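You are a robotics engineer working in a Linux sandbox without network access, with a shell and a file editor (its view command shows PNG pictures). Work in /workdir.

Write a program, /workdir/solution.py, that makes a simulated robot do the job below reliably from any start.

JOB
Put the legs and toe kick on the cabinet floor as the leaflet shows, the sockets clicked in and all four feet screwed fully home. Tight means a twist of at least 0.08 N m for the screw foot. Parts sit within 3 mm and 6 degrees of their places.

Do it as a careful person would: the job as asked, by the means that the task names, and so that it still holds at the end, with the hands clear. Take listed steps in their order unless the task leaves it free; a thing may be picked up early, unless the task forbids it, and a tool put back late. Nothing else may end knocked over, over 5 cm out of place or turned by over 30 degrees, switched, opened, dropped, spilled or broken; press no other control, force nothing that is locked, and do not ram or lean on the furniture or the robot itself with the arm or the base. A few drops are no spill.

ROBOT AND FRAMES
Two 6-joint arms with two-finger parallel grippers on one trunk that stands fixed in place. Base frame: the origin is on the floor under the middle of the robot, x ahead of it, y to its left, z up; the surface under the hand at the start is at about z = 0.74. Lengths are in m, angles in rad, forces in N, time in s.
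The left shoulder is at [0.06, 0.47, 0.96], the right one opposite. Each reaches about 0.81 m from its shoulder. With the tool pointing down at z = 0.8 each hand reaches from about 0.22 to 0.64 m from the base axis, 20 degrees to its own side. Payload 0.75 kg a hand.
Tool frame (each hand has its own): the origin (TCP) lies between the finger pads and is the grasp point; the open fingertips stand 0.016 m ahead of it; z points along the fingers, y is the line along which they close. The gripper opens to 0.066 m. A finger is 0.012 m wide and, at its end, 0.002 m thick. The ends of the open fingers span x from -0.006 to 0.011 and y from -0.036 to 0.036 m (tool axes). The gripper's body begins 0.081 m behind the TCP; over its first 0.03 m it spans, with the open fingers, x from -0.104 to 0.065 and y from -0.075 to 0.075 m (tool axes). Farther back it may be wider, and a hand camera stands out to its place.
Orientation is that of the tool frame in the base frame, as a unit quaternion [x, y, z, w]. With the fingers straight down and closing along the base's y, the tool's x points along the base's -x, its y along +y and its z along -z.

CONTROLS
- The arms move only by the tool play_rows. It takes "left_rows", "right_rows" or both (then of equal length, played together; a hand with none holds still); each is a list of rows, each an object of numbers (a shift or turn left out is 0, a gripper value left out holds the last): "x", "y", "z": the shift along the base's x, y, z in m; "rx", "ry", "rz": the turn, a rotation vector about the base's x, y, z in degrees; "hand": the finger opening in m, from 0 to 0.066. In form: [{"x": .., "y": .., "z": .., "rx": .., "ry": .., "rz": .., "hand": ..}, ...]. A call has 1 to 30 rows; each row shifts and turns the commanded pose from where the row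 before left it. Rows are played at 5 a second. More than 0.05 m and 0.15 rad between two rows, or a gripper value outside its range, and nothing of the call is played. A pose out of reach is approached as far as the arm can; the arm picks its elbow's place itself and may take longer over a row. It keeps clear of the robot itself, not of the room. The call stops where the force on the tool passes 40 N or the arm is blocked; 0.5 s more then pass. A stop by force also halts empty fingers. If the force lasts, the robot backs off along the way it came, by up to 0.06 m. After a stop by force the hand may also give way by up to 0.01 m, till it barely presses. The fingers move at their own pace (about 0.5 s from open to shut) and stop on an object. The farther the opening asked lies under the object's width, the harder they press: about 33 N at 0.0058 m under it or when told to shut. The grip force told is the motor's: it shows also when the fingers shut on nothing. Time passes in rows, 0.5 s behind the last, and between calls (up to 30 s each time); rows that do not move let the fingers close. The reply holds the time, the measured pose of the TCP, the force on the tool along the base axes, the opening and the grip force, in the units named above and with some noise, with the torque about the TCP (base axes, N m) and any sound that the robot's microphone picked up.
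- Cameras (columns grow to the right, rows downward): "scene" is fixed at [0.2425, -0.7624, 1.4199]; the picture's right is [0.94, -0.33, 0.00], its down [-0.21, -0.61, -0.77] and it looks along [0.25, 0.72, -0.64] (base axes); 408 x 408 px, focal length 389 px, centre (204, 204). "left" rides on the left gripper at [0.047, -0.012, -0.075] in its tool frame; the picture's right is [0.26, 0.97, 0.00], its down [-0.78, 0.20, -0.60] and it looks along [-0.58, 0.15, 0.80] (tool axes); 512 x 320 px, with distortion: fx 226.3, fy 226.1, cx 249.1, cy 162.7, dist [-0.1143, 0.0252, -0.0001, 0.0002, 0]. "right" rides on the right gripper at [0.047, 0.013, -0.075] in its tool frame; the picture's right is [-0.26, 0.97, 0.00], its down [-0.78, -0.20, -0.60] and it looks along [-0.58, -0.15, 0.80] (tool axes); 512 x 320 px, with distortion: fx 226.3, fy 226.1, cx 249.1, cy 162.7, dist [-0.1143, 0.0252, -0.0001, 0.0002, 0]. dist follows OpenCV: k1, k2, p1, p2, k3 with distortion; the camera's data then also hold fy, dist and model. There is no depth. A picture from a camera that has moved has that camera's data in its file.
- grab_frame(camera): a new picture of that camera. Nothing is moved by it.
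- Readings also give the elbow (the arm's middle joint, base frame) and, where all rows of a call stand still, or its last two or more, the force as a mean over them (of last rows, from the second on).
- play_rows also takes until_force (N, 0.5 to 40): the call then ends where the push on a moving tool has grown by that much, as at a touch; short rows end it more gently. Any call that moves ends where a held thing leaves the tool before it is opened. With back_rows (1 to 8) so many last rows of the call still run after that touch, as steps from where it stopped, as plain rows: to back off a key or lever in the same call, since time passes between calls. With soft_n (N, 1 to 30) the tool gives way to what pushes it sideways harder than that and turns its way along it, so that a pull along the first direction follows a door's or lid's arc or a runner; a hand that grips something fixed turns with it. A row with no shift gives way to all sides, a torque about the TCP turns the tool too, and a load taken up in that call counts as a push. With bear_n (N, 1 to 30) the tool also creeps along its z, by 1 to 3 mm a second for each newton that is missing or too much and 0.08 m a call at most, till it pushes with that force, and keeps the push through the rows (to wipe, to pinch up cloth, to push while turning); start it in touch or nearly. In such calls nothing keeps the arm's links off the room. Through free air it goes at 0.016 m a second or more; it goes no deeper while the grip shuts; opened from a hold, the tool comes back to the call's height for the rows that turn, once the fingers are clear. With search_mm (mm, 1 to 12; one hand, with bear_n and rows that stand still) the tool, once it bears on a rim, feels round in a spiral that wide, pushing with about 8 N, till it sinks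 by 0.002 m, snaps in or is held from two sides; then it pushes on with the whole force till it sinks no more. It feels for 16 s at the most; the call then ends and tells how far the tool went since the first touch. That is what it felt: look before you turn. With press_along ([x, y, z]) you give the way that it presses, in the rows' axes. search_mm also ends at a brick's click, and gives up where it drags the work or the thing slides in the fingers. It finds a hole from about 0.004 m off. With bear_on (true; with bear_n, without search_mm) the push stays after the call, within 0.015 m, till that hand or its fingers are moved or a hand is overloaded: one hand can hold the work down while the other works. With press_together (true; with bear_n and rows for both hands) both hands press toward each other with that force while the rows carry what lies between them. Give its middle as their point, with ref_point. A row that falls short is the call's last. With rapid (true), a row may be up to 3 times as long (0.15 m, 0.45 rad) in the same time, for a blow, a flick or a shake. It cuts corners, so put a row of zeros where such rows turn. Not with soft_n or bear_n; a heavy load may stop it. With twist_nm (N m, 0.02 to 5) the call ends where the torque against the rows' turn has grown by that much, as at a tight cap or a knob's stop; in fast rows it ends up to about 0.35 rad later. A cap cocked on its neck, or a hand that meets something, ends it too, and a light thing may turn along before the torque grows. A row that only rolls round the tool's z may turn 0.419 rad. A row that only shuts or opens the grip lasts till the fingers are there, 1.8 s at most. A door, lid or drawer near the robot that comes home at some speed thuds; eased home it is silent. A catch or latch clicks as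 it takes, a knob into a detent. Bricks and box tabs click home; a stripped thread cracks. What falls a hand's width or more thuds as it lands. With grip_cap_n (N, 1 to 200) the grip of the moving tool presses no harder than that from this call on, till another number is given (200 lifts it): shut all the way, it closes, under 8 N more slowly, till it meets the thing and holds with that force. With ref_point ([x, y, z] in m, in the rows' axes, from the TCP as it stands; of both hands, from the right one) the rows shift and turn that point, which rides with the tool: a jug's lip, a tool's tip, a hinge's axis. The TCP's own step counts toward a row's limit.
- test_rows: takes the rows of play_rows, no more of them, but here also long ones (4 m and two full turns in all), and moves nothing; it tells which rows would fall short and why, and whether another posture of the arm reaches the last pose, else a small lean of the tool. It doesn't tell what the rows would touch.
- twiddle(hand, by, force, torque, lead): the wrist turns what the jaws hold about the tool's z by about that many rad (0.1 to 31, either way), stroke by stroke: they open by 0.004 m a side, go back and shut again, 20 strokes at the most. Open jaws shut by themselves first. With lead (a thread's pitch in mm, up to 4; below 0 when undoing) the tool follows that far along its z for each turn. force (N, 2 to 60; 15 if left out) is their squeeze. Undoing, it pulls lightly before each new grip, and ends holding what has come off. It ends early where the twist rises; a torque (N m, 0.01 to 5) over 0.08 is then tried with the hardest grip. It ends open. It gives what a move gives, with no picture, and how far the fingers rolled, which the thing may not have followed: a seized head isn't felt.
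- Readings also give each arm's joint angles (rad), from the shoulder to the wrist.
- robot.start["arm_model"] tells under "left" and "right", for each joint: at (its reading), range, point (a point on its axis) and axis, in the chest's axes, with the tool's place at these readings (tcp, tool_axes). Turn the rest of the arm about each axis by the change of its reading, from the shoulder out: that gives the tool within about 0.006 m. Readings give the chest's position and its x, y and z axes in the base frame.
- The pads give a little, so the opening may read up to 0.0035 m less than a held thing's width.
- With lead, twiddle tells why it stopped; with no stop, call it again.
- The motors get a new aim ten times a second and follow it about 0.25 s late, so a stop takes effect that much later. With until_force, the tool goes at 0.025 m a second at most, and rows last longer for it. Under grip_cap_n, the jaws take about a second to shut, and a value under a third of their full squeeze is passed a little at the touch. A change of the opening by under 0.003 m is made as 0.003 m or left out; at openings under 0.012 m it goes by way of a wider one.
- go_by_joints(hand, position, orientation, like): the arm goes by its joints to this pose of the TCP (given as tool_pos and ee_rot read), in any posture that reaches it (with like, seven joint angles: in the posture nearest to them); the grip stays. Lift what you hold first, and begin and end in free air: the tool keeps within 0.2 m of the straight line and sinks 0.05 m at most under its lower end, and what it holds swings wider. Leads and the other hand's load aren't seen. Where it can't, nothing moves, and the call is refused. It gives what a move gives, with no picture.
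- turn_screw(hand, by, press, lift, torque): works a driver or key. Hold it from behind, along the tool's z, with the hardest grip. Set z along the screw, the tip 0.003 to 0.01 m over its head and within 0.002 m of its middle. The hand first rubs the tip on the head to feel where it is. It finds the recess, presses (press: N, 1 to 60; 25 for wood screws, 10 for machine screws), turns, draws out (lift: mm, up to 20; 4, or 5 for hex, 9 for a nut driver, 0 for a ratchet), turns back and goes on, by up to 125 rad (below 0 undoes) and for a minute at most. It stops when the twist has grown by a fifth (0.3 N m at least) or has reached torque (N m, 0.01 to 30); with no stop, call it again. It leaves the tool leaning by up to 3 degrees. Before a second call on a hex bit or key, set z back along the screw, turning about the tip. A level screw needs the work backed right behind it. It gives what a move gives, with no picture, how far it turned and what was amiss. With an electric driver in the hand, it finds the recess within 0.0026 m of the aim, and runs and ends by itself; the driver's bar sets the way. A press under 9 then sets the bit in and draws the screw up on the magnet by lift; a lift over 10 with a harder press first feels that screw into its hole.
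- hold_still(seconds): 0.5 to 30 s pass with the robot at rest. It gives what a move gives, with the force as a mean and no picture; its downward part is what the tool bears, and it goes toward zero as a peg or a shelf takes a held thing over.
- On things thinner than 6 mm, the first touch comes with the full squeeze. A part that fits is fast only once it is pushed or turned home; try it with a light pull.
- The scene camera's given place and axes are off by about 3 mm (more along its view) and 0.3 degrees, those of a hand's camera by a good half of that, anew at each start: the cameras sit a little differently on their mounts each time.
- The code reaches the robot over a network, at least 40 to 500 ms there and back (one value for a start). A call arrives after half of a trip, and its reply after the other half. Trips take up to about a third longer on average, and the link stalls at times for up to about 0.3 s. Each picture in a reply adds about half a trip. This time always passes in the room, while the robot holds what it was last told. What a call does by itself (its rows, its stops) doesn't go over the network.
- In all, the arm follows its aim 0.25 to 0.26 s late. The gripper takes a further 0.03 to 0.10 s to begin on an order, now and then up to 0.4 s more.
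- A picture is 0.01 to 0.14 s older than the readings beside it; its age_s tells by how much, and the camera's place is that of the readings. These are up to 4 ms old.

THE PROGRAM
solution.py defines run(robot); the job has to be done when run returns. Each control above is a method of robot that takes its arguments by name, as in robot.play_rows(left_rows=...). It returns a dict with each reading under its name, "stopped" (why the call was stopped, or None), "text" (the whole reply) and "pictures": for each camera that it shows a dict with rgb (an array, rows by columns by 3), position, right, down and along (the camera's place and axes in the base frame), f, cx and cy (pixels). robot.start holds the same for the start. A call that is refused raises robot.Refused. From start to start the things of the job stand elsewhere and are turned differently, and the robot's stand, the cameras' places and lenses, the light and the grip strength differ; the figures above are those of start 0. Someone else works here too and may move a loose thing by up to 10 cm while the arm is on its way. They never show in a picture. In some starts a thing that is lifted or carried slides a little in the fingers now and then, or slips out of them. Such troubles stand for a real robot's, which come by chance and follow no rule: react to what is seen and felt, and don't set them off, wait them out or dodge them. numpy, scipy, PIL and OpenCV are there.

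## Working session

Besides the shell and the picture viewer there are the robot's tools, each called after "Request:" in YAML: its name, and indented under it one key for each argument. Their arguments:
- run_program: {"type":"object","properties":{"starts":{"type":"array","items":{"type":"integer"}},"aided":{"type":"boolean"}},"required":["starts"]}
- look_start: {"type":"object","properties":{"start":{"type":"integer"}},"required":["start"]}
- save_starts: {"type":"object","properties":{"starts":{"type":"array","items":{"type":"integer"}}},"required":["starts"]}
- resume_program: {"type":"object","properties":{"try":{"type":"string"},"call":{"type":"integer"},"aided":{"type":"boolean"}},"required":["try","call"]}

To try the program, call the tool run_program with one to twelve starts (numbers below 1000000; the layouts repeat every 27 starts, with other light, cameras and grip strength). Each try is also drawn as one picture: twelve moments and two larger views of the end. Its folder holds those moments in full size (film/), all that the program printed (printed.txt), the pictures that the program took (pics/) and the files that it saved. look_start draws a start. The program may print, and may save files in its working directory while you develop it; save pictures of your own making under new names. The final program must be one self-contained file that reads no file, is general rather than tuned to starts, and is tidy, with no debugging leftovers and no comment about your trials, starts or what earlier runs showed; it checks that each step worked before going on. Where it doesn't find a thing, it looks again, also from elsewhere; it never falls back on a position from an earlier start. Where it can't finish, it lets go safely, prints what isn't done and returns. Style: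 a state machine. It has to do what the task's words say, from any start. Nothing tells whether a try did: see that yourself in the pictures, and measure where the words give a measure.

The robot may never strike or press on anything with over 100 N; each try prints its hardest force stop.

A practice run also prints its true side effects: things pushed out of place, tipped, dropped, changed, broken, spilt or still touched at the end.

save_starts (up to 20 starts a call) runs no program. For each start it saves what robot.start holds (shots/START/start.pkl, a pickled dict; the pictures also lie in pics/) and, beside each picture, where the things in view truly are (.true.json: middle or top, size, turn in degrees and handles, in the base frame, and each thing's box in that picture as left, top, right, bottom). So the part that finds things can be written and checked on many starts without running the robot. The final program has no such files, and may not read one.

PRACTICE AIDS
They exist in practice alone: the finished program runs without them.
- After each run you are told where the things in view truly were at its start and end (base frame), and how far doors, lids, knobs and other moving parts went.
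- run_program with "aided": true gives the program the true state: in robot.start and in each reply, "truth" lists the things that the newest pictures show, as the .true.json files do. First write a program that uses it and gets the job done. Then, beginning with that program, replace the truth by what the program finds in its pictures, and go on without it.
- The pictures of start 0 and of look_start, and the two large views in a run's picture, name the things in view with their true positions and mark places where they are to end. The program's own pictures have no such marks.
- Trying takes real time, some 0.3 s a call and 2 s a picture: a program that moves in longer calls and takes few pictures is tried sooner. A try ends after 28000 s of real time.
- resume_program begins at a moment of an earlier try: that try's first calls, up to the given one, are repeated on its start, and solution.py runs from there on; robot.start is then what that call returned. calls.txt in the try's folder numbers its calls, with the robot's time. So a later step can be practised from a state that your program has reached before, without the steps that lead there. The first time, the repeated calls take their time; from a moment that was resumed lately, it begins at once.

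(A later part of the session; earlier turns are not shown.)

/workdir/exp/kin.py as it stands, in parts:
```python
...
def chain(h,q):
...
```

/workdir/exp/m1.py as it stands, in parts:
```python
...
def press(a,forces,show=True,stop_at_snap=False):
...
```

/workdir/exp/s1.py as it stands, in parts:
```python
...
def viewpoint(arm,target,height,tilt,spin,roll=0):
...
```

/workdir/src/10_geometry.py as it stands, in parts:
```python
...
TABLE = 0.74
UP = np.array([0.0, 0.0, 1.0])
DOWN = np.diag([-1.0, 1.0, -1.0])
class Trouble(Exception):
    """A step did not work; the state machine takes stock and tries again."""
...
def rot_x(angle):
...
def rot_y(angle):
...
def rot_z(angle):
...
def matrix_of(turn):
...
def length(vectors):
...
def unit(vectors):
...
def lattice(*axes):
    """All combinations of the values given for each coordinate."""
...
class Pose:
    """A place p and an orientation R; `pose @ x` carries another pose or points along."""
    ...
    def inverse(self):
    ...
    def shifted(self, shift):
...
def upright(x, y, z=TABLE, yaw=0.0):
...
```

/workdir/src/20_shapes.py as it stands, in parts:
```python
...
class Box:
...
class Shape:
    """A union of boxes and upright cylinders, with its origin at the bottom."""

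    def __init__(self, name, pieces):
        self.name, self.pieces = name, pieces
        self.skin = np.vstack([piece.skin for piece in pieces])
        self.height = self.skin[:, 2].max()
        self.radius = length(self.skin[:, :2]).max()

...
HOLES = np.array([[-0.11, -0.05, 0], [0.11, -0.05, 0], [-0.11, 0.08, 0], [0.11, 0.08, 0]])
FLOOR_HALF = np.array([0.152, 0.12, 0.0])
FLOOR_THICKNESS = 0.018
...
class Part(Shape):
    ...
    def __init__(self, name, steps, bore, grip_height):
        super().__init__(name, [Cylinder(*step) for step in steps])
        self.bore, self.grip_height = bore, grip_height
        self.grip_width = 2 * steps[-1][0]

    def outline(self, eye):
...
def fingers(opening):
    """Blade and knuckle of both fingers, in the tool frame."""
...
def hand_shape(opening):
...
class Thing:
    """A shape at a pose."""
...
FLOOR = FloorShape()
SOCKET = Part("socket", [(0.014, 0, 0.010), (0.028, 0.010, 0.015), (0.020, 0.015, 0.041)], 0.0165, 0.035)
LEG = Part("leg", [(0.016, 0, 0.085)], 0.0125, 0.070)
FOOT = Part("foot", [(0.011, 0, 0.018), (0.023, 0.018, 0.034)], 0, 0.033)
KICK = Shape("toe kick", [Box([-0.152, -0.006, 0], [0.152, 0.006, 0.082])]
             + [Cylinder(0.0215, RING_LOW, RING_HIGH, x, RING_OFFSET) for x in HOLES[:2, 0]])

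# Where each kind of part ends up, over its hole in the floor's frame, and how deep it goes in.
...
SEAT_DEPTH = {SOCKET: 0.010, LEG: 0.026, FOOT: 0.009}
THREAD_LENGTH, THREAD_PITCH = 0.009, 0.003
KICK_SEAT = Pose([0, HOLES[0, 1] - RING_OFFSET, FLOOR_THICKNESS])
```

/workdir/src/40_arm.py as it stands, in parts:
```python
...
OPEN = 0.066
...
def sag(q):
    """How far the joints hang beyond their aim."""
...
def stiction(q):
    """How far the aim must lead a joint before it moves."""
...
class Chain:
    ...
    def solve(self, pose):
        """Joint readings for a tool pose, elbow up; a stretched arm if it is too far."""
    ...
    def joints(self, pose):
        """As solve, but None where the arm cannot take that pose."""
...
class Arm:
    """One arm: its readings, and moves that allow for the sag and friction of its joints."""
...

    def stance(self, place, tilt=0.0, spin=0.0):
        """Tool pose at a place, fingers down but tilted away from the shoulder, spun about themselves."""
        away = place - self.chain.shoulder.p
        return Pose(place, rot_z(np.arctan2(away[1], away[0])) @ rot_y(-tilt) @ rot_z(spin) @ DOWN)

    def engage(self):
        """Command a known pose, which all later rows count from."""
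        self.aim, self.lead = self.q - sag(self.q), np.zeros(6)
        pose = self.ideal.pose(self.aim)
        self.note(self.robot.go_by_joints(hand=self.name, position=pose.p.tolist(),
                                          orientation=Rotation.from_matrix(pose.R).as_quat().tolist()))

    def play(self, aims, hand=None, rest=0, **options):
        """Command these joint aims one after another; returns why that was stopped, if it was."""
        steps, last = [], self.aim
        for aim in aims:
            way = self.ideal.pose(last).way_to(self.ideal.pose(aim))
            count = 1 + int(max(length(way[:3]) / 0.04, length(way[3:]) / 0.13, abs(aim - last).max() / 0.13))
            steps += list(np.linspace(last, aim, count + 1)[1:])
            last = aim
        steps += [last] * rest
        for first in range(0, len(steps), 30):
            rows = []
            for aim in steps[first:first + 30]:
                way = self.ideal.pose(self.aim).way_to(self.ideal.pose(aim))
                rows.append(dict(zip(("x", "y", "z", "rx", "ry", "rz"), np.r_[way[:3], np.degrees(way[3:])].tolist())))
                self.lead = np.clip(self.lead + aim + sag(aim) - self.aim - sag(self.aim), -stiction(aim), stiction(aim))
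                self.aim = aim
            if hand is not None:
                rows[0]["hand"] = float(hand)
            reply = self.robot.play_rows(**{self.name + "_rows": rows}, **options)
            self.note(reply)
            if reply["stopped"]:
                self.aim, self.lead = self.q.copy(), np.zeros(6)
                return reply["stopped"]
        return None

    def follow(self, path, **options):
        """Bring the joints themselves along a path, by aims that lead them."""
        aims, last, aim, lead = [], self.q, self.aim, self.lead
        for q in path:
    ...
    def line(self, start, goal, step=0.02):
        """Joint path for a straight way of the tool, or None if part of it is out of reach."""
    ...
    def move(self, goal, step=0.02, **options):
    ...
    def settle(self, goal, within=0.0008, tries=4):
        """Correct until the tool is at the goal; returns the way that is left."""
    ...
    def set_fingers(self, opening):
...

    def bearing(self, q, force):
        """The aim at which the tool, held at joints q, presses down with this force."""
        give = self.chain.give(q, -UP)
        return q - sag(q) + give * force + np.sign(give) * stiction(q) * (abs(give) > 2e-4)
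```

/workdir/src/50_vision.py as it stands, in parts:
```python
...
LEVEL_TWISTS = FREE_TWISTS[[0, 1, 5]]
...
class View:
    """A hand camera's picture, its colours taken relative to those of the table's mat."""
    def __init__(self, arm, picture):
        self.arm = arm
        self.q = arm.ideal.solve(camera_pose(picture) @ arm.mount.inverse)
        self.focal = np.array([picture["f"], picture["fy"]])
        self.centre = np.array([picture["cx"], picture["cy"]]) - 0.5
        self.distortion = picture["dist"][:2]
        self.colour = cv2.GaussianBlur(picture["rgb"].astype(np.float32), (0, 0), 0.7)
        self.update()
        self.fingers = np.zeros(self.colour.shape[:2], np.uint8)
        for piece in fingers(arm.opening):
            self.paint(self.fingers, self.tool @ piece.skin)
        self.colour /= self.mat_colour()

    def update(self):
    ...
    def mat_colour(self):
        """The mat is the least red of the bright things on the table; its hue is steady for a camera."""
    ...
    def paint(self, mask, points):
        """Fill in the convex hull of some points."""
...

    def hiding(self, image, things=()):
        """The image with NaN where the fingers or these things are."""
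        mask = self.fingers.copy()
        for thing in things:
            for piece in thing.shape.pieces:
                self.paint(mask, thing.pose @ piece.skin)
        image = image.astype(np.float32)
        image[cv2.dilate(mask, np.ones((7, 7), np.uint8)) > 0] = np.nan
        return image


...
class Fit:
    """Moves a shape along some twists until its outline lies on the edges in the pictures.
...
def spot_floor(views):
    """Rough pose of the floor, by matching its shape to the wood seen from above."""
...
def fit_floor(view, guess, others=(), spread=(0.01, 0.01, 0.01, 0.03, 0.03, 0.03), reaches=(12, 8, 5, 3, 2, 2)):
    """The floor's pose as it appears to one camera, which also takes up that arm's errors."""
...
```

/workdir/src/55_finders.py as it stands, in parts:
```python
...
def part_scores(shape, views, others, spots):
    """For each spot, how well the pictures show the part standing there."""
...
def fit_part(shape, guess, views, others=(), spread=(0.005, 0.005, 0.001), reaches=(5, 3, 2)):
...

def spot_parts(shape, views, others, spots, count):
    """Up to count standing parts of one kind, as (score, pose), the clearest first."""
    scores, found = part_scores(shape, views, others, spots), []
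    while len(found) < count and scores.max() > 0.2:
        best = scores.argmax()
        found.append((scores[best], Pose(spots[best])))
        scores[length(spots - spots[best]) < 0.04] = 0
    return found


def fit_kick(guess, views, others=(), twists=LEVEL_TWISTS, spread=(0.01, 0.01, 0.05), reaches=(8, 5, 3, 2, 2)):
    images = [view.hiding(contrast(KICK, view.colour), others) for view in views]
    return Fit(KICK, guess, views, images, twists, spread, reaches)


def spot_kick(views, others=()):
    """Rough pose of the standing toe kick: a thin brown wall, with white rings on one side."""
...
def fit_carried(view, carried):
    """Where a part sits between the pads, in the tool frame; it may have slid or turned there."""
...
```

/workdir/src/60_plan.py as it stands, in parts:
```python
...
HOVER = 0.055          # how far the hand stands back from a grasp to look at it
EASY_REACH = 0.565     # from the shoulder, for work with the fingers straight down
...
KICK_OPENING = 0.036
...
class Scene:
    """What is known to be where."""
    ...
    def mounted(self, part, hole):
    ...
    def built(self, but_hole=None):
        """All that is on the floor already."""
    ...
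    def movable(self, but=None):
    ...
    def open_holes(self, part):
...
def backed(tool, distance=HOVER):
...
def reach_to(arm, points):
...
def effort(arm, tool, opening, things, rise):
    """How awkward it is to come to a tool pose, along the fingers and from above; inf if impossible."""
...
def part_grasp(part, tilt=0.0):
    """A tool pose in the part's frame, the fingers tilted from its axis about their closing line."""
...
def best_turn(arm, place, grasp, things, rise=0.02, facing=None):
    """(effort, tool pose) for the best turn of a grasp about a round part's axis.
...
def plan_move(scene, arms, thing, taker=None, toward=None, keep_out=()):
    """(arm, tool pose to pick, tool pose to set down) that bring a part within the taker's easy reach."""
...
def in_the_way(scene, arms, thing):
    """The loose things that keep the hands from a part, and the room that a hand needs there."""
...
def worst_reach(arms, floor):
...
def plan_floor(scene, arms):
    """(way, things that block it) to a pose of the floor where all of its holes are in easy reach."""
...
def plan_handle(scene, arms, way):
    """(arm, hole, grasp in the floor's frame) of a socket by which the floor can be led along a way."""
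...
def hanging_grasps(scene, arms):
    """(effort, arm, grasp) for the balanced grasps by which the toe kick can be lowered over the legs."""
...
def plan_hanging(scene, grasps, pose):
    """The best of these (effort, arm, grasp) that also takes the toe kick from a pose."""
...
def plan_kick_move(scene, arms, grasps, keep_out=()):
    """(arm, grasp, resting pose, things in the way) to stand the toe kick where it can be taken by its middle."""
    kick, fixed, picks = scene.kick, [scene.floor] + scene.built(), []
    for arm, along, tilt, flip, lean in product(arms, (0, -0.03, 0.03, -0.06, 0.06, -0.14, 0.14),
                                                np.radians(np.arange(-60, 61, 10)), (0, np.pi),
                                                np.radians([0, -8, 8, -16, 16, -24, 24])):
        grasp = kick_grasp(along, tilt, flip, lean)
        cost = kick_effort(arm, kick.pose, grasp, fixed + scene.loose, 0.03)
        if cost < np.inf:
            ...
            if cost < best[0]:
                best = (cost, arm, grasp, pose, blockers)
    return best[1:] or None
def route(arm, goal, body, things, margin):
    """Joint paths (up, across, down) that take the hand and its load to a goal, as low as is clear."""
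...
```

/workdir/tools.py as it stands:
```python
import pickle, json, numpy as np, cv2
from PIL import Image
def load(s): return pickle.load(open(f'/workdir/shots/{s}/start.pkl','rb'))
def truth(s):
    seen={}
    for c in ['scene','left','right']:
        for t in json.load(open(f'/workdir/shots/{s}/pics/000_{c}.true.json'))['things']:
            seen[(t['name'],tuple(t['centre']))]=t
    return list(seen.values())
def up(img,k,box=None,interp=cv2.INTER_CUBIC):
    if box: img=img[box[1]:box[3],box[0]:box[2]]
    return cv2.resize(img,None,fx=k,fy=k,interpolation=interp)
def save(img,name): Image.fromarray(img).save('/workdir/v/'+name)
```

```bash
cd /workdir; python - <<'E'
s=open('src/40_arm.py').read()
s=s.replace('''    def engage(self):''','''    def viewpoint(self, target, height, tilt, spin, lean=0):
        """A tool pose at a height from which the camera sees a spot of the table past the fingers.

        The angles are in degrees and mirrored for the right arm; the tilt grows until the arm reaches.
        """
        target = np.array([*target[:2], TABLE])
        for angle in np.radians(np.arange(tilt, 70, 5)):
            R = self.stance(target, angle).R @ rot_x(np.radians(lean * self.side)) @ rot_z(np.radians(-spin * self.side))
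            eye, sight = R @ self.mount.p, R @ self.mount.R @ [0, -0.3, 1]
            pose = Pose(target - eye - sight * (TABLE - height - eye[2]) / sight[2], R)
            q = self.chain.joints(pose)
            if q is not None and q[2] > 0.55:
                return pose
        return None

    def engage(self):''')
s=s.replace('''    def stance(self, place, tilt=0.0, spin=0.0):
        """Tool pose at a place, fingers down but tilted away from the shoulder, spun about themselves."""
        away = place - self.chain.shoulder.p
        return Pose(place, rot_z(np.arctan2(away[1], away[0])) @ rot_y(-tilt) @ rot_z(spin) @ DOWN)
''','''    def stance(self, place, tilt=0.0):
        """Tool pose at a place, fingers down but tilted away from the shoulder."""
        away = place - self.chain.shoulder.p
        return Pose(place, rot_z(np.arctan2(away[1], away[0])) @ rot_y(-tilt) @ DOWN)
''')
s=s.replace('''            count = 1 + int(max(length(way[:3]) / 0.04, length(way[3:]) / 0.13, abs(aim - last).max() / 0.13))
''','''            turn = 0.13 if abs(aim - last)[:5].any() else 0.3
            count = 1 + int(max(length(way[:3]) / 0.04, length(way[3:]) / turn, abs(aim - last).max() / turn))
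''')
s=s.replace('''                self.aim, self.lead = self.q.copy(), np.zeros(6)
                return reply["stopped"]
''','''                self.aim, self.lead = self.q.copy(), np.zeros(6)
            if self.carried and self.opening < self.carried.shape.grip_width - 0.006:
                lost, self.carried = self.carried, None
                raise Trouble(f"the {lost.shape.name} slipped out of the {self.name} hand")
            if reply["stopped"]:
                return reply["stopped"]
''')
s=s.replace('''    def bearing(self, q, force):
        """The aim at which the tool, held at joints q, presses down with this force."""
        give = self.chain.give(q, -UP)
        return q - sag(q) + give * force + np.sign(give) * stiction(q) * (abs(give) > 2e-4)
''','''    def press(self, force):
        """Press straight down with about this force, from where the tool is; 0 eases off."""
        give = self.chain.give(self.q, -UP)
        lead = np.sign(give * force) * stiction(self.q) * (abs(give) > 2e-4)
        return self.play([self.q - sag(self.q) + give * force + lead], rest=2)

    def roll(self, angle, **options):
        """Turn the last joint alone to this reading."""
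        return self.play([np.r_[self.aim[:5], angle]], **options)
''')
open('src/40_arm.py','w').write(s)
s=open('src/20_shapes.py').read()
s=s.replace('''    def __init__(self, name, pieces):
        self.name, self.pieces = name, pieces
''','''    def __init__(self, name, pieces, grip_width=0.0):
        self.name, self.pieces, self.grip_width = name, pieces, grip_width
''').replace('''for step in steps])
        self.bore, self.grip_height = bore, grip_height
        self.grip_width = 2 * steps[-1][0]
''','''for step in steps], 2 * steps[-1][0])
        self.bore, self.grip_height = bore, grip_height
''').replace("for x in HOLES[:2, 0]])\n","for x in HOLES[:2, 0]], 0.012)\n")
open('src/20_shapes.py','w').write(s)
E
cat > src/70_skills.py <<'E'
# ---------------------------------------------------------------- skills

# Looks at the floor for the calibration: height, tilt, spin, lean.
FLOOR_LOOKS = ((1.05, 10, 0), (1.02, 15, 75), (1.0, 25, 150), (0.94, 0, 30), (0.92, 25, 0), (0.98, 10, -20, 20),
               (1.02, 15, -75), (1.0, 25, -150))
# Looks at an arm's own half of the table: spot, height, tilt, spin.
TABLE_LOOKS = (((0.42, 0.03), 1.05, 10, 0), ((0.62, 0.12), 1.03, 10, -45), ((0.64, 0.30), 1.02, 0, 0),
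               ((0.62, 0.44), 1.02, 0, 50), ((0.40, 0.42), 1.04, -15, 0), ((0.38, 0.28), 1.02, 0, 60))
OTHER_LOOKS = (((0.66, 0.0), 1.02, 20, 20), ((0.70, 0.22), 1.0, 10, 70), ((0.56, 0.50), 1.02, 0, -70),
               ((0.32, 0.50), 1.02, -10, -60), ((0.30, 0.12), 1.02, 0, 90))
TABLE_SPOTS = lattice(np.arange(0.2, 0.8, 0.004), np.arange(-0.62, 0.62, 0.004), [TABLE])
PARTS = (SOCKET, LEG, FOOT)
ROLL_RANGE = 2.8
TIGHT = 0.12


def standing_on(floor, spots):
    """The spots, raised to the floor's top where they lie within it."""
    inside = (abs(floor.inverse @ spots) < FLOOR_HALF)[:, :2].all(1)
    return np.c_[spots[:, :2], TABLE + FLOOR_THICKNESS * inside]


def level(pose):
    return upright(*pose.p[:2], yaw=pose.yaw)


class Worker:
    """The two arms, the scene as they know it, and what they can do in it."""

    def __init__(self, robot):
        self.robot, self.scene = robot, Scene()
        self.arms = [Arm(robot, "left"), Arm(robot, "right")]

    # ------------------------------------------------------------ getting about

    def other(self, arm):
        return self.arms[arm is self.arms[0]]

    def travel(self, arm, goal, opening=OPEN):
        """Take a hand and its load to a pose, clear of all known things."""
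        body = hand_shape(OPEN).skin
        if arm.carried:
            body = np.vstack([hand_shape(arm.carried.shape.grip_width).skin, arm.carried.skin])
        things = self.scene.things() if self.scene.floor else []
        for _ in range(3):
            path = route(arm, goal, body, things, 0.016 if arm.carried else 0.03)
            if not arm.follow(path, rest=1, hand=None if arm.carried else opening):
                return
        raise Trouble(f"the {arm.name} arm is held up")

    def park(self, arm):
        rest = arm.stance(np.array([0.3, 0.42 * arm.side, 1.02]))
        if length(arm.pose.p - rest.p) > 0.06:
            self.travel(arm, rest)

    def use(self, arm):
        self.park(self.other(arm))

    def approach(self, arm, tool):
        """The last way to a grasp, along the fingers."""
        arm.move(backed(tool, 0.012), step=0.012)
        arm.move(tool, step=0.006, rest=1)
        if length(arm.settle(tool, within=0.001)[:3]) > 0.005:
            raise Trouble(f"the {arm.name} hand did not get to its grasp")

    def grip(self, arm, shape):
        arm.set_fingers(0.0)
        if abs(arm.opening - shape.grip_width) > 0.004:
            raise Trouble(f"the {arm.name} hand missed the {shape.name}")

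    def let_go(self, arm, opening=OPEN, distance=HOVER):
        arm.carried = None
        arm.set_fingers(opening)
        path = next(filter(None, (arm.line(arm.pose, backed(arm.pose, distance * share)) for share in (1, 0.6, 0.3))), [])
        arm.follow(path, rest=1)

    # ------------------------------------------------------------ looking

    def look(self, arm):
        return View(arm, self.robot.grab_frame(camera=arm.name)["pictures"][arm.name])

    def look_round(self, looks):
        views = []
        for arm in sorted(self.arms, key=lambda arm: abs(arm.pose.p[1])):
            self.use(arm)
            for (x, y), *angles in looks:
                self.travel(arm, arm.viewpoint((x, y * arm.side), *angles))
                views.append(self.look(arm))
        return views

    def calibrate(self):
        """Look at the floor in many postures and work out the errors of both arms."""
        sightings, floor = [], None
        for arm in self.arms:
            self.use(arm)
            for number, angles in enumerate(FLOOR_LOOKS):
                target = [0.41, 0, 0] if floor is None else floor.p
                self.travel(arm, arm.viewpoint(target + 0.03 * arm.side * np.array([0, 1, 0]), *angles))
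                view = self.look(arm)
                guess = floor if sightings and sightings[-1][0].arm is arm else spot_floor([view])
                fit = fit_floor(view, guess)
                if fit.share > 0.7 and fit.count > 60:
                    sightings.append((view, fit))
                    floor = calibrate(self.arms, sightings, guess if floor is None else floor)
            if sum(view.arm is arm for view, _ in sightings) < len(FLOOR_LOOKS) - 2:
                raise Trouble("the cabinet floor was not seen well")
        self.scene.floor = Thing(FLOOR, floor)
        behind = (floor @ FLOOR.skin)[:, 0].max()
        self.scene.rack = Thing(Shape("rack", [Box([0, -0.16, 0], [0.09, 0.16, 0.03])]), upright(behind + 0.002, floor.p[1]))
        for view, _ in sightings:
            view.update()
        return [view for view, _ in sightings]

    def take_stock(self, views=()):
        """Find the floor, the toe kick and all loose parts; what is missing is sought from elsewhere."""
        views = list(views)
        for looks in (TABLE_LOOKS, OTHER_LOOKS):
            views += self.look_round(looks)
            if self.read_scene(views):
                return

    def read_scene(self, views):
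        """Bring the scene up to date from these pictures; tells whether everything was found."""
        scene = self.scene
        for guess in (lambda: scene.floor.pose, lambda: spot_floor(views)):
            scene.floor.pose = guess()
            images = [view.hiding(view.colour[..., 0], scene.built()) for view in views]
            fit = Fit(FLOOR, scene.floor.pose, views, images, LEVEL_TWISTS, (0.01, 0.01, 0.05), (8, 5, 3, 2))
            if fit.share > 0.55:
                scene.floor.pose = fit.pose
                break
        else:
            return False
        held = [arm.carried.shape for arm in self.arms if arm.carried]
        complete, scene.kick, scene.loose = True, None, []
        if not scene.kick_hung and KICK not in held:
            pose = spot_kick(views, scene.built())
            scene.kick, complete = pose and Thing(KICK, pose), pose is not None
        others, spots = scene.built() + scene.movable(), standing_on(scene.floor.pose, TABLE_SPOTS)
        for part in PARTS:
            wanted = sum((part, hole) not in scene.placed for hole in range(4)) - held.count(part)
            found = spot_parts(part, views, others, spots, wanted)
            scene.loose += found
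            complete &= len(found) == wanted
        return complete

    def see_floor(self, view):
        """The floor's pose as this view has it, which is what counts for the hand that took it."""
        scene = self.scene
        fit = fit_floor(view, scene.floor.pose, scene.built() + scene.movable(), (0.005, 0.005, 0.0015, 0.005, 0.005, 0.03))
        if fit.share < 0.6 or fit.count < 25:
            raise Trouble("the cabinet floor is not where it was")
        scene.floor.pose = level(fit.pose)
        return fit.pose

    def see_carried(self, view):
        carried = view.arm.carried
        pose = fit_carried(view, carried)
        if pose is None:
            raise Trouble(f"the {carried.shape.name} sits badly in the hand")
        carried.pose = pose
        view.cover(Thing(carried.shape, view.tool @ pose))

    def check_surroundings(self, view, place):
        """Make sure that no unknown part stands near a place."""
        spots = standing_on(self.scene.floor.pose, place + lattice(*[np.arange(-0.06, 0.061, 0.004)] * 2, [0]))
        for part in PARTS:
            if spot_parts(part, [view], self.scene.built() + self.scene.movable(), spots, 1):
                raise Trouble(f"a {part.name} has been moved")

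    # ------------------------------------------------------------ small parts

    def pick(self, arm, thing, tool):
        scene, grasp = self.scene, thing.pose.inverse @ tool
        self.use(arm)
        for _ in range(3):
            self.travel(arm, backed(thing.pose @ grasp))
            view, others = self.look(arm), scene.built() + scene.movable(but=thing)
            spots = thing.pose.p + lattice(*[np.arange(-0.024, 0.025, 0.002)] * 2, [0])
            found = spot_parts(thing.shape, [view], others, spots, 1)
            if not found:
                raise Trouble(f"the {thing.shape.name} is not where it was")
            moved, thing.pose = length(found[0].pose.p - thing.pose.p), found[0].pose
            if moved < 0.008:
                break
            if effort(arm, thing.pose @ grasp, OPEN, scene.things(but=thing), 0.02) == np.inf:
                raise Trouble(f"the {thing.shape.name} needs another grasp")
        self.approach(arm, thing.pose @ grasp)
        self.grip(arm, thing.shape)
        scene.loose.remove(thing)
        held = arm.pose.inverse @ thing.pose
        arm.carried = Thing(thing.shape, held.shifted([0, -(held @ grasp.p)[1], 0]))
        arm.move(arm.pose.shifted(0.02 * UP), step=0.01)

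    def presenting(self, arm, place):
        """The tool pose that stands the carried part at a place, turned no more than needed."""
        part = arm.pose @ arm.carried.pose
        return Pose(place.p, matrix_of(np.cross(part.R[:, 2], place.R[:, 2])) @ part.R) @ arm.carried.pose.inverse

    def set_down(self, arm, tool, place):
        self.travel(arm, tool.shifted(0.02 * UP))
        view = self.look(arm)
        self.see_carried(view)
        self.check_surroundings(view, place.p)
        tool, part = self.presenting(arm, place), arm.carried.shape
        arm.move(tool.shifted(0.005 * UP), step=0.008, rest=1)
        arm.settle(tool.shifted(0.004 * UP), within=0.0015)
        arm.move(tool.shifted(-0.0015 * UP), step=0.003, rest=1)
        self.let_go(arm)
        self.scene.loose.append(Thing(part, place))

    def move_part(self, thing, arm, pick, rest):
        place = Pose((rest @ pick.inverse @ thing.pose).p)
        self.pick(arm, thing, pick)
        self.set_down(arm, rest, place)

    def insert(self, arm, hole):
        """Put the carried part into its seat over a hole; a socket is pressed until it clicks."""
        scene, part = self.scene, arm.carried.shape
        seat, depth = scene.seat(part, hole), SEAT_DEPTH[part]
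        cost, tool = best_turn(arm, scene.floor.pose @ seat, arm.carried.pose.inverse, scene.things(but_hole=hole),
                               depth + 0.02, scene.floor.pose.R @ unit(HOLES[hole]))
        if cost == np.inf:
            raise Trouble(f"the {part.name} cannot be brought to its seat")
        self.travel(arm, tool.shifted((depth + 0.018) * UP))
        for attempt in range(4):
            view = self.look(arm)
            self.see_carried(view)
            tool = self.presenting(arm, self.see_floor(view) @ seat)
            arm.move(tool.shifted((depth + 0.006) * UP), step=0.008, rest=1)
            arm.settle(tool.shifted((depth + 0.003) * UP), within=0.0005)
            arm.move(tool, step=0.004, rest=1)
            if self.push_home(arm, tool):
                break
            arm.press(0)
            arm.move(tool.shifted((depth + 0.012) * UP), step=0.008, rest=1)
        else:
            raise Trouble(f"the {part.name} does not go in")
        arm.press(0)
        scene.placed.add((part, hole))
        self.let_go(arm)
        self.check_seated(arm, part, hole)

    def push_home(self, arm, tool):
        """Press the carried part down to this tool pose; tells whether it got there."""
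        if arm.carried.shape is SOCKET:
            arm.heard = ""
            for force in (10, 18, 25, 31):
                if arm.press(force) or "snap" in arm.heard:
                    break
            return "snap" in arm.heard
        arm.press(6)
        return arm.pose.p[2] - tool.p[2] < 0.003

    def check_seated(self, arm, part, hole):
        """Look whether a part is in its seat; returns that seat as this hand sees it."""
        scene, view = self.scene, self.look(arm)
        seat = self.see_floor(view) @ scene.seat(part, hole)
        fit = fit_part(part, seat, [view], scene.built(but_hole=hole), (0.002, 0.002, 0.004))
        if fit.share < 0.35 or length(fit.pose.p - seat.p) > 0.005:
            raise Trouble(f"the {part.name} is not in its seat")
        return seat

    def screw(self, arm, hole):
        """Turn a foot home, stroke by stroke. It is pressed down so that its leg does not turn along."""
        scene = self.scene
        self.use(arm)
        seat = scene.mounted(FOOT, hole).pose
        above = backed(arm.stance(seat.p + FOOT.grip_height * UP), 0.045)
        if length(arm.pose.p - above.p) > 0.02:
            self.travel(arm, above)
        seat = self.see_floor(self.look(arm)) @ scene.seat(FOOT, hole)
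        turned = 0.0
        for stroke in range(8):
            arm.roll(-ROLL_RANGE)
            sunk = min(turned / (2 * np.pi) * THREAD_PITCH, THREAD_LENGTH)
            lean = matrix_of(np.cross(-arm.pose.R[:, 2], seat.R[:, 2]))
            self.approach(arm, Pose(seat @ ((FOOT.grip_height - sunk) * UP), lean @ arm.pose.R))
            self.grip(arm, FOOT)
            arm.press(22)
            begin, z0 = arm.q[5], arm.pose.p[2]
            stopped = arm.roll(ROLL_RANGE, twist_nm=0.1)
            turned += arm.q[5] - begin
            tight = bool(stopped) and self.tighten(arm)
            arm.press(0)
            self.let_go(arm, distance=0.045 if tight else 0.014)
            if tight:
                scene.fast.add((FOOT, hole))
                self.check_seated(arm, FOOT, hole)
                return
        raise Trouble("a foot does not get tight")

    def tighten(self, arm):
        """Tells whether the gripped foot withstands the full twist."""
        arm.press(27)
        stopped = arm.play([arm.aim + [0, 0, 0, 0, 0, 0.03 * i] for i in range(1, 7)], twist_nm=TIGHT)
        return "torque" in (stopped or "")

    # ------------------------------------------------------------ the floor

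    def lead_floor(self, arm, hole, grasp, way):
        """Slide and turn the floor by a socket that is clicked in."""
        scene = self.scene
        self.use(arm)
        self.travel(arm, backed(scene.floor.pose @ grasp))
        expected = scene.floor.pose
        seen = self.see_floor(self.look(arm))
        if length(seen.p - expected.p) > 0.01:
            raise Trouble("the cabinet floor has been moved")
        self.approach(arm, seen @ grasp)
        self.grip(arm, SOCKET)
        lift = (arm.pose.p[2] + 0.001 - (way[0] @ grasp).p[2]) * UP
        arm.follow([arm.chain.solve((pose @ grasp).shifted(lift)) for pose in way], rest=2)
        scene.floor.pose = level(arm.pose @ grasp.inverse)
        arm.press(0)
        self.let_go(arm)
        view, pivot = self.look(arm), Pose(HOLES[hole])
        guesses = [scene.floor.pose @ pivot @ Pose([0, 0, 0], rot_z(turn)) @ pivot.inverse for turn in np.arange(-4, 5) * 0.07]
        scene.floor.pose = level(max((fit_floor(view, guess) for guess in guesses), key=lambda fit: fit.count).pose)
        self.see_floor(view)

    # ------------------------------------------------------------ the toe kick

    def pick_kick(self, arm, grasp, held):
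        scene, kick = self.scene, self.scene.kick
        self.use(arm)
        views = []
        for pose in (arm.viewpoint(kick.pose @ (grasp.p * [0.6, 0, 0]), 0.98, 10, -20), backed(kick.pose @ grasp)):
            self.travel(arm, pose, KICK_OPENING if views else OPEN)
            views.append(self.look(arm))
            fit = fit_kick(kick.pose, views, scene.built() + scene.loose)
            if fit.share < 0.5:
                raise Trouble("the toe kick is not where it was")
            kick.pose = fit.pose
        self.approach(arm, kick.pose @ grasp)
        self.grip(arm, KICK)
        scene.kick, arm.carried = None, Thing(KICK, held.inverse)
        arm.move(arm.pose.shifted(0.03 * UP), step=0.01)

    def move_kick(self, arm, grasp, held, place):
        self.pick_kick(arm, grasp, held)
        self.stand_kick(arm, place)

    def stand_kick(self, arm, place):
        tool = place @ arm.carried.pose.inverse
        self.travel(arm, tool.shifted(0.06 * UP))
        arm.move(tool.shifted(0.005 * UP), step=0.008, rest=1)
        arm.settle(tool.shifted(0.003 * UP), within=0.002)
        arm.move(tool.shifted(-0.002 * UP), step=0.003, rest=1)
        self.let_go(arm, KICK_OPENING)
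        self.scene.kick = Thing(KICK, place)

    def hang_kick(self, arm):
        raise NotImplementedError


E
cat > src/80_job.py <<'E'
# ---------------------------------------------------------------- the state machine

class State(Enum):
    CALIBRATE = auto()
    SOCKETS = auto()
    LEGS = auto()
    KICK = auto()
    FEET = auto()
    CHECK = auto()
    RECOVER = auto()
    GIVE_UP = auto()
    DONE = auto()


class Job(Worker):
    """Each state's method does one piece of work and returns the next state."""

    MOST_TROUBLES, MOST_STEPS = 14, 120

    def __init__(self, robot):
        super().__init__(robot)
        self.state, self.troubles, self.steps = State.CALIBRATE, 0, 0

    def run(self):
        while self.state is not State.DONE:
            self.step()

    def step(self):
        handler = getattr(self, "on_" + self.state.name.lower())
        self.steps += 1
        try:
            self.state = handler()
        except (Trouble, self.robot.Refused) as trouble:
            print(f"{self.state.name}: {trouble}")
            self.troubles += 1
            self.state = State.DONE if self.state is State.GIVE_UP else State.RECOVER
        if self.state is not State.DONE and (self.troubles > self.MOST_TROUBLES or self.steps > self.MOST_STEPS):
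            self.state = State.GIVE_UP

    def next_stage(self):
        """The first of the leaflet's steps that is not finished."""
        scene = self.scene
        for unfinished, state in ((scene.open_holes(SOCKET), State.SOCKETS), (scene.open_holes(LEG), State.LEGS),
                                  (not scene.kick_hung, State.KICK), (scene.open_holes(FOOT), State.FEET)):
            if unfinished:
                return state
        return State.CHECK

    def on_calibrate(self):
        for arm in self.arms:
            arm.engage()
        self.take_stock(self.calibrate())
        return self.next_stage()

    def on_sockets(self):
        self.work_on(SOCKET)
        return self.next_stage()

    def on_legs(self):
        self.work_on(LEG)
        return self.next_stage()

    def on_kick(self):
        if self.scene.kick is None:
            raise Trouble("the toe kick is not found")
        if not self.bring_floor_near():
            plan = plan_hanging(self.scene, hanging_grasps(self.scene, self.arms), self.scene.kick.pose)
            if plan is None:
                self.stage_kick()
            else:
                _, arm, grasp = plan
                self.pick_kick(arm, grasp, grasp)
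                self.hang_kick(arm)
        return self.next_stage()

    def on_feet(self):
        loose = [hole for hole in self.scene.open_holes(FOOT) if (FOOT, hole) in self.scene.placed]
        if loose:
            self.screw(self.arm_for(loose[0]), loose[0])
        else:
            self.work_on(FOOT)
        return self.next_stage()

    def on_check(self):
        for arm in self.arms:
            self.park(arm)
        return State.DONE

    def on_recover(self):
        for arm in self.arms:
            if not arm.carried:
                self.let_go(arm)
        if self.scene.floor is None:
            return State.CALIBRATE
        self.take_stock()
        return self.next_stage()

    def on_give_up(self):
        return State.DONE

    # ------------------------------------------------------------ choosing what to do

    def arm_for(self, hole):
        return min(self.arms, key=lambda arm: reach_to(arm, self.scene.floor.pose @ HOLES[hole]))

    def work_on(self, part):
        """Put in one part of a kind, or do what has to come first."""
        scene = self.scene
        spots = {hole: scene.floor.pose @ HOLES[hole] for hole in scene.open_holes(part)}
        holes = [hole for hole, spot in spots.items() if reach_to(self.arm_for(hole), spot) < EASY_REACH + 0.01]
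        if (part is not SOCKET or not holes) and self.bring_floor_near():
            return
        loose = [thing for thing in scene.loose if thing.shape is part]
        if not loose:
            raise Trouble(f"a {part.name} is not found")
        pairs = sorted(product(loose, holes or spots), key=lambda pair: length(pair[0].pose.p - spots[pair[1]]))
        for thing, hole in pairs:
            arm = self.arm_for(hole)
            cost, tool = best_turn(arm, thing.pose, part_grasp(part), scene.things(but=thing))
            if cost < 2:
                self.pick(arm, thing, tool)
                self.insert(arm, hole)
                if part is not FOOT:
                    scene.fast.add((part, hole))
                return
        for thing, hole in pairs:
            plan = plan_move(scene, self.arms, thing, self.arm_for(hole), spots[hole])
            if plan:
                return self.move_part(thing, *plan)
        for thing in loose:
            blockers, room = in_the_way(scene, self.arms, thing)
            if blockers:
                return self.move_aside(blockers, room)
        raise Trouble(f"no {part.name} can be reached")

    def bring_floor_near(self):
        """Do one thing toward having all holes in easy reach; False if they already are."""
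        scene = self.scene
        if worst_reach(self.arms, scene.floor.pose) < EASY_REACH + 0.01:
            return False
        way, blockers = plan_floor(scene, self.arms)
        if blockers:
            self.move_aside(blockers, [Thing(FLOOR, pose) for pose in way[::-2]])
            return True
        handle = way and plan_handle(scene, self.arms, way)
        if not handle:
            raise Trouble("the cabinet floor cannot be brought into reach")
        self.lead_floor(*handle, way)
        return True

    def move_aside(self, blockers, keep_out):
        for thing in blockers:
            plan = thing.shape is not KICK and plan_move(self.scene, self.arms, thing, keep_out=keep_out)
            if plan:
                return self.move_part(thing, *plan)
        if self.scene.kick not in blockers:
            raise Trouble("a part that is in the way cannot be moved")
        return self.stage_kick(keep_out)

    def stage_kick(self, keep_out=()):
        """Stand the toe kick where a hand can take it by its middle, or make room for that."""
        plan = plan_kick_move(self.scene, self.arms, hanging_grasps(self.scene, self.arms), keep_out)
        if plan is None:
            raise Trouble("the toe kick cannot be brought into reach")
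        arm, grasp, held, place, blockers = plan
        if blockers:
            return self.move_aside(blockers, [Thing(KICK, place)])
        return self.move_kick(arm, grasp, held, place)


def run(robot):
    Job(robot).run()
E
python - <<'E'
s=open('/workdir/src/60_plan.py').read()
s=s.replace('best = (cost, arm, grasp, pose, blockers)','best = (cost, arm, grasp, held, pose, blockers)').replace('(arm, grasp, resting pose, things in the way) to stand','(arm, grasp, grasp once shut, resting pose, things in the way) to stand')
open('/workdir/src/60_plan.py','w').write(s)
s=open('/workdir/src/55_finders.py').read()
a=s.index('def spot_parts'); b=s.index('def fit_kick')
s=s[:a]+'''def spot_parts(shape, views, others, spots, count):
    """Up to count parts of one kind that stand at any of these spots."""
    scores, found = part_scores(shape, views, others, spots), []
    while len(found) < count and scores.max() > 0.45:
        best = spots[scores.argmax()]
        fit = fit_part(shape, Pose(best), views, others)
        if fit.share > 0.38:
            found.append(Thing(shape, fit.pose))
        scores[length(spots - best) < 0.035] = 0
    return found


'''+s[b:]
open('/workdir/src/55_finders.py','w').write(s)
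s=open('/workdir/src/50_vision.py').read()
s=s.replace('''        self.colour /= self.mat_colour()
''','''        self.colour /= self.mat_colour()
''').replace('''    def hiding(self''','''    def cover(self, thing):
        """Count a thing in the hand as one of the fingers."""
        for piece in thing.shape.pieces:
            self.paint(self.fingers, thing.pose @ piece.skin)

    def hiding(self''')
open('/workdir/src/50_vision.py','w').write(s)
E
cat > plansim.py <<'E'
import glob,sys,time
from tools import *
np.set_printoptions(precision=3,suppress=True,linewidth=190)
exec(compile(''.join(open(f).read() for f in sorted(glob.glob('/workdir/src/*.py'))),'src','exec'))
class Sim(Job):
    def __init__(s,n):
        class R: start=load(n); Refused=KeyError
        super().__init__(R); s.log=[]; sc=s.scene
        T=truth(n)
        if n%27==20: T=T+[dict(name='cabinet leg',centre=[.45,.5,0],yaw=0)]
        for t in T:
            p=upright(*t['centre'][:2],yaw=np.radians(t['yaw']))
            if t['name']=='cabinet floor': sc.floor=Thing(FLOOR,p)
            elif t['name']=='toe kick': sc.kick=Thing(KICK,p@Pose([0,-.026,0]))
            else: sc.loose.append(Thing({'cabinet leg':LEG,'leg socket':SOCKET,'screw foot':FOOT}[t['name']],Pose(p.p)))
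        f=sc.floor.pose; sc.rack=Thing(Shape("rack", [Box([0, -0.16, 0], [0.09, 0.16, 0.03])]), upright((f@FLOOR.skin)[:,0].max() + 0.002, f.p[1]))
        s.state=State.SOCKETS
        for a in s.arms: a.follow=(lambda a:lambda path,**k:setattr(a,'q',path[-1]))(a)
    def go(s,a,p): a.q=a.chain.solve(p)
    def pick(s,a,t,tool):
        s.use(a); s.travel(a,backed(tool)); s.scene.loose.remove(t); a.carried=Thing(t.shape,tool.inverse@t.pose); s.go(a,tool.shifted(.02*UP)); s.log.append(a.name[0].upper()+t.shape.name[0]+('%d'%round(np.degrees(np.pi-tool.lean)) if tool.lean<3 else ''))
    def set_down(s,a,tool,place):
        s.travel(a,tool.shifted(.02*UP)); s.scene.loose.append(Thing(a.carried.shape,place)); a.carried=None; s.go(a,backed(tool)); s.log[-1]+='>(%d,%d)'%tuple(np.round(place.p[:2]*100))
    def insert(s,arm,hole):
        scene, part = s.scene, arm.carried.shape
        seat, depth = scene.seat(part, hole), SEAT_DEPTH[part]
        cost, tool = best_turn(arm, scene.floor.pose @ seat, arm.carried.pose.inverse, scene.things(but_hole=hole),depth + 0.02, scene.floor.pose.R @ unit(HOLES[hole]))
        assert cost<np.inf,s.log
        s.travel(arm, tool.shifted((depth + 0.018) * UP)); scene.placed.add((part,hole)); arm.carried=None; s.go(arm,backed(tool)); s.log[-1]+='.%d'%hole
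    def screw(s,a,h): s.scene.fast.add((FOOT,h))
    def lead_floor(s,a,h,g,way):
        s.use(a); s.travel(a,backed(s.scene.floor.pose@g)); s.scene.floor.pose=way[-1]; s.go(a,backed(way[-1]@g)); s.log.append('%sFLOOR(%d,%d,%d)'%(a.name[0].upper(),*np.round(way[-1].p[:2]*100),np.degrees(way[-1].yaw)))
    def pick_kick(s,a,g,held):
        s.use(a); t=s.scene.kick.pose@g; s.travel(a,backed(t)); s.scene.kick=None; a.carried=Thing(KICK,held.inverse); s.go(a,t.shifted(.03*UP))
        s.log.append('%sKICK[s%d t%d l%d %s]'%(a.name[0].upper(),g.p[0]*1e3,np.degrees(np.arcsin(held.R[0,2])),np.degrees(np.arcsin(g.R[1,2])),'camup' if t.R[2,0]>.05 else ''))
    def stand_kick(s,a,place):
        t=place@a.carried.pose.inverse; s.travel(a,t.shifted(.06*UP)); a.carried=None; s.scene.kick=Thing(KICK,place); s.go(a,backed(t)); s.log[-1]+='>(%d,%d,%d)'%(*np.round(place.p[:2]*100),np.degrees(place.yaw))
    def hang_kick(s,a):
        t=s.scene.floor.pose@KICK_SEAT@a.carried.pose.inverse; s.travel(a,t.shifted(.065*UP)); a.carried=None; s.scene.kick_hung=True; s.go(a,backed(t)); s.log[-1]+='HUNG'
    def on_recover(s): s.log.append('FAIL'); return State.DONE
if __name__=='__main__':
    for n in map(int,sys.argv[1:]):
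        t0=time.time(); j=Sim(n); j.MOST_STEPS=45; j.run(); print(n,'%.0fs'%(time.time()-t0),' '.join(j.log),flush=True)
E
(timeout 500 python plansim.py $(seq 0 2 26) > /tmp/a.txt 2>&1 &  timeout 500 python plansim.py $(seq 1 2 26) > /tmp/b.txt 2>&1; wait); cat /tmp/a.txt /tmp/b.txt
```

```text
0 8s Ls.2 Ls.0 Ls>(32,-1) Rs.1 Ls>(32,2) Rs.3 Ll.0 Ll.2 Rl.3 Rl35>(48,-19) Rl.1 LKICK[s60 t-29 l-20 camup]>(55,33,59) LKICK[s0 t0 l0 ]HUNG Rf.3 Rf.1 Rf15>(39,3) Lf.0 Rf15>(39,3) Lf.2
2 5s Ls.0 Ls>(27,-1) Rs.1 Ls>(27,-1) Rs.3 LFLOOR(37,0,-90) Ls.2 Rl.3 Rl.1 Ll25>(50,23) Ll.2 Ll35>(30,3) Ll.0 RKICK[s60 t-29 l6 camup]>(57,-36,-90) RKICK[s0 t0 l0 ]HUNG Rf.3 Rf.1 Rf>(35,2) Lf.0 Rf15>(35,0) Lf.2
4 7s Ls.2 Ls15>(33,-6) Rs.0 Rl>(54,-33) RFLOOR(37,-3,-79) Ls>(27,0) Rs.1 Ls>(27,0) Rs.3 Ll.2 Rl.3 Ll.0 Rl15>(39,-9) Rl.1 RKICK[s-60 t29 l-20 camup]>(54,-30,90) RKICK[s0 t0 l0 ]HUNG Rf.3 Rf.1 Rf>(35,0) Lf.0 Rf>(35,0) Lf.2
6 6s Ls.0 Ls>(32,-3) Rs.1 Ls>(32,-3) Rs.3 LFLOOR(36,-1,-90) Ls.2 Rl.3 Rl.1 Ll15>(48,20) Ll.2 Ll25>(29,3) Ll.0 RKICK[s30 t-39 l0 camup]>(46,-33,-90) RKICK[s0 t0 l0 ]HUNG Rf.3 Rf.1 Rf>(33,2) Lf.0 Rf>(33,0) Lf.2
8 7s Ls.0 Ls>(27,-1) Rs.1 RFLOOR(35,2,-90) Ls.2 Ls>(27,-1) Rs.3 Rl.3 Ll.2 Ll.0 Rl15>(27,-1) Rl.1 LKICK[s60 t-29 l-13 ]>(55,21,90) LKICK[s0 t0 l0 ]HUNG Rf.3 Rf.1 Rf>(32,3) Lf.0 Rf>(32,2) Lf.2
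10 5s Ls.0 Ls.2 Ls15>(27,-1) Rs.1 Rl>(50,-24) RFLOOR(37,0,-90) Ls>(29,-1) Rs.3 Rl.3 Ll.2 Ll.0 Rl25>(30,-3) Rl.1 LKICK[s-60 t29 l13 ]>(52,18,-90) LKICK[s0 t0 l0 ]HUNG Rf.3 Rf.1 Rf>(35,2) Lf.0 Rf>(34,0) Lf.2
12 6s Ls.0 Ls.2 Ls15>(32,-3) Rs.1 Ls>(32,-1) Rs.3 Ll.2 Ll.0 Rl.3 Ll15>(32,-1) Rl.1 RKICK[s60 t-29 l0 ]>(58,-33,-90) RKICK[s0 t0 l0 ]HUNG Rf.3 Rf.1 Rf15>(38,5) Lf.0 Rf15>(38,3) Lf.2
14 6s Ls.0 Ls>(33,-1) Rs.1 Ls15>(33,-4) Rs.3 RFLOOR(37,0,-90) Ls.2 Rl.3 Ll.2 Rl.1 Ll15>(30,3) Ll.0 RKICK[s60 t-39 l0 camup]>(52,-36,-90) RKICK[s0 t0 l0 ]HUNG Rf.3 Rf.1 Rf>(35,2) Lf.0 Rf15>(35,0) Lf.2
16 6s Ls.0 Ls15>(34,-6) Rs.1 Ls15>(35,-6) Rs.3 LFLOOR(35,-6,-80) Ls.2 Ll.2 Rl.3 Ll.0 Rl35>(35,-6) Rl.1 RKICK[s30 t-39 l0 camup]>(49,-36,-90) RKICK[s0 t0 l0 ]HUNG Rf.1 Rf.3 Rf>(32,-3) Lf.0 Rf>(35,0) Lf.2
18 5s Ls.0 Ls15>(34,-6) Rs.1 Ls15>(35,-6) Rs.3 LFLOOR(35,-3,-90) Ls.2 Ll.2 Rl.3 Ll.0 Rl.1 LKICK[s0 t0 l16 ]>(55,21,-105) LKICK[s0 t0 l0 ]HUNG Rf.1 Rf.3 Rf>(32,0) Lf.0 Rf>(32,-3) Lf.2
20 5s Ls.0 Ls15>(33,-4) Rs.1 Ls25>(33,-4) Rs.3 LFLOOR(36,-1,-90) Ls.2 Ll.2 Rl.1 Rl.3 Ll.0 RKICK[s30 t-39 l0 camup]>(48,-33,-90) RKICK[s0 t0 l0 ]HUNG Rf.3 Rf.1 Rf>(33,2) Lf.0 Rf>(33,0) Lf.2
22 5s Ls.0 Ls>(33,-1) Rs.1 Ls>(33,-1) Rs.3 RFLOOR(37,0,-90) Ls.2 Ll.0 Ll.2 Rl.3 Rl.1 RKICK[s30 t-39 l0 camup]>(52,-36,-90) RKICK[s0 t0 l0 ]HUNG Rf.1 Rf.3 Rf>(35,2) Lf.0 Rf>(34,0) Lf.2
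LEGS: no leg can be reached
24 1s Ls.0 Ls.2 Ls>(33,-1) Rs.1 Ls>(33,-1) Rs.3 Ll.2 Rl.3 Rl.1 FAIL
KICK: the toe kick cannot be brought into reach
26 7s Ls.0 Ls>(32,-3) Rs.1 Ls>(32,-3) Rs.3 LFLOOR(35,-5,-80) Ls35>(36,6) Ls.2 Ll.0 Ll.2 Rl.3 Rl.1 FAIL
1 10s Ls.2 Ls.0 Ls15>(32,-3) Rs.1 Ls>(32,0) Rs.3 Rl.1 Ll.0 Rl15>(54,-33) Rl.3 Ll35>(50,23) Ll.2 LKICK[s-60 t39 l0 camup]>(54,36,-90) LKICK[s0 t0 l0 ]HUNG Rf.3 Rf.1 Rf15>(39,3) Lf.0 Rf15>(39,3) Lf.2
3 9s Ls.2 Ls.0 Ls>(32,-3) Rs.1 Ls>(32,-1) Rs.3 Rl.3 Ll.2 Rl.1 Ll.0 LKICK[s-60 t39 l0 camup]>(58,36,-90) LKICK[s0 t0 l0 ]HUNG Rf.3 Rf.1 Rf15>(38,5) Lf.0 Rf15>(39,5) Lf.2
5 10s Ls.2 Ls.0 Ls>(33,-1) Rs.1 Ls>(33,-1) Rs.3 Rl.3 Rl.1 Ll.2 Ll.0 LKICK[s-60 t39 l0 camup]>(58,33,-90) LKICK[s0 t0 l0 ]HUNG Rf.1 Rf.3 Rf15>(41,3) Lf.0 Rf15>(41,3) Lf.2
7 5s Ls>(29,5) Rs.0 Ls>(29,5) Rs.1 Ls15>(28,5) Rs.3 Ll15>(48,20) Ll>(51,26) RFLOOR(35,-2,-90) Ls.2 Ll.2 Ll.0 Rl.3 Rl.1 RKICK[s0 t-29 l0 camup]HUNG Rf.1 Rf.3 Rf>(32,0) Lf.0 Rf>(32,-1) Lf.2
9 6s Ls.0 Ls15>(33,-4) Rs.1 Ls>(33,-1) Rs.3 LFLOOR(35,-5,-85) Ls.2 Ll.2 Rl.3 Ll.0 Rl.1 RKICK[s30 t-39 l0 camup]>(51,-39,-90) RKICK[s0 t0 l0 ]HUNG Rf.1 Rf.3 Rf>(32,-3) Lf.0 Rf>(33,-1) Lf.2
11 6s Ls.0 Ls35>(33,-4) Rs.1 Ls>(33,-1) Rs.3 LFLOOR(37,0,-90) Ls.2 Ll.2 Rl.3 Rl.1 Rl35>(29,2) Ll.0 RKICK[s30 t-39 l0 camup]>(54,-33,-59) RKICK[s0 t0 l0 ]HUNG Rf.1 Rf.3 Rf>(35,2) Lf.0 Rf>(35,0) Lf.2
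13 9s Ls.0 Ls.2 Ls>(27,-4) Rs.1 LFLOOR(35,5,-100) Ls>(30,3) Rs.3 Rl.3 Ll.0 Rl.1 Ll15>(39,9) Ll.2 LKICK[s-30 t39 l0 camup]>(49,36,-90) LKICK[s0 t0 l0 ]HUNG Rf.3 Rf.1 Rf>(33,2) Lf.0 Rf>(33,2) Lf.2
15 5s Ls.0 Ls15>(27,-1) Rs.1 Ls15>(27,-1) Rs.3 RFLOOR(35,-2,-90) Ls.2 Ll.2 Rl.3 Ll.0 Rl.1 RKICK[s60 t-29 l13 ]>(51,-15,-90) RKICK[s0 t0 l0 ]HUNG Rf.3 Rf.1 Rf>(32,0) Lf.0 Rf25>(32,-1) Lf.2
KICK: the toe kick cannot be brought into reach
17 7s Ls.0 Ls35>(27,-1) Rs.1 LFLOOR(35,-3,-90) Ls.2 Ls>(27,-1) Rs.3 Ll.2 Ll.0 Rl.3 Rl.1 FAIL
19 8s Ls.0 Ls>(30,-3) Rs.1 Ls>(30,-3) Rs.3 Ll>(47,18) LFLOOR(35,-2,-90) Ls.2 Ll.2 Rl.1 Rl.3 Ll15>(27,2) Ll.0 RKICK[s30 t-39 l0 camup]>(36,-33,-59) RKICK[s0 t0 l0 ]HUNG Rf.3 Rf.1 Rf>(32,0) Lf.0 Rf>(32,-1) Lf.2
21 5s Ls.0 Ls.2 Ls>(27,-1) Rs.1 Ls>(27,-1) Rs.3 Ll.2 Rl.1 Rl.3 Ll.0 RKICK[s-30 t29 l-20 camup]>(58,-33,90) RKICK[s0 t0 l0 ]HUNG Rf.3 Rf.1 Rf15>(32,2) Lf.0 Rf>(32,0) Lf.2
23 10s Ls.2 Ls.0 Ls>(32,-3) Rs.1 Ls>(32,-3) Rs.3 Rl.3 Ll.2 Ll15>(31,3) Ll.0 Rl15>(33,-4) Rl.1 LKICK[s-60 t39 l0 camup]>(51,30,-90) LKICK[s0 t0 l0 ]HUNG Rf.3 Rf.1 Rf15>(38,2) Lf.0 Rf15>(39,2) Lf.2
25 9s Ls.2 Ls15>(34,-6) Rs.0 Ls15>(35,-6) Rs.1 LFLOOR(37,-3,-80) Ls>(27,0) Rs.3 Ll.2 Rl.3 Rl15>(39,-9) Rl.1 Ll15>(27,0) Ll.0 RKICK[s60 t-39 l0 camup]>(42,-36,-90) RKICK[s0 t0 l0 ]HUNG Rf.1 Rf.3 Rf>(35,0) Lf.0 Rf>(35,0) Lf.2
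```

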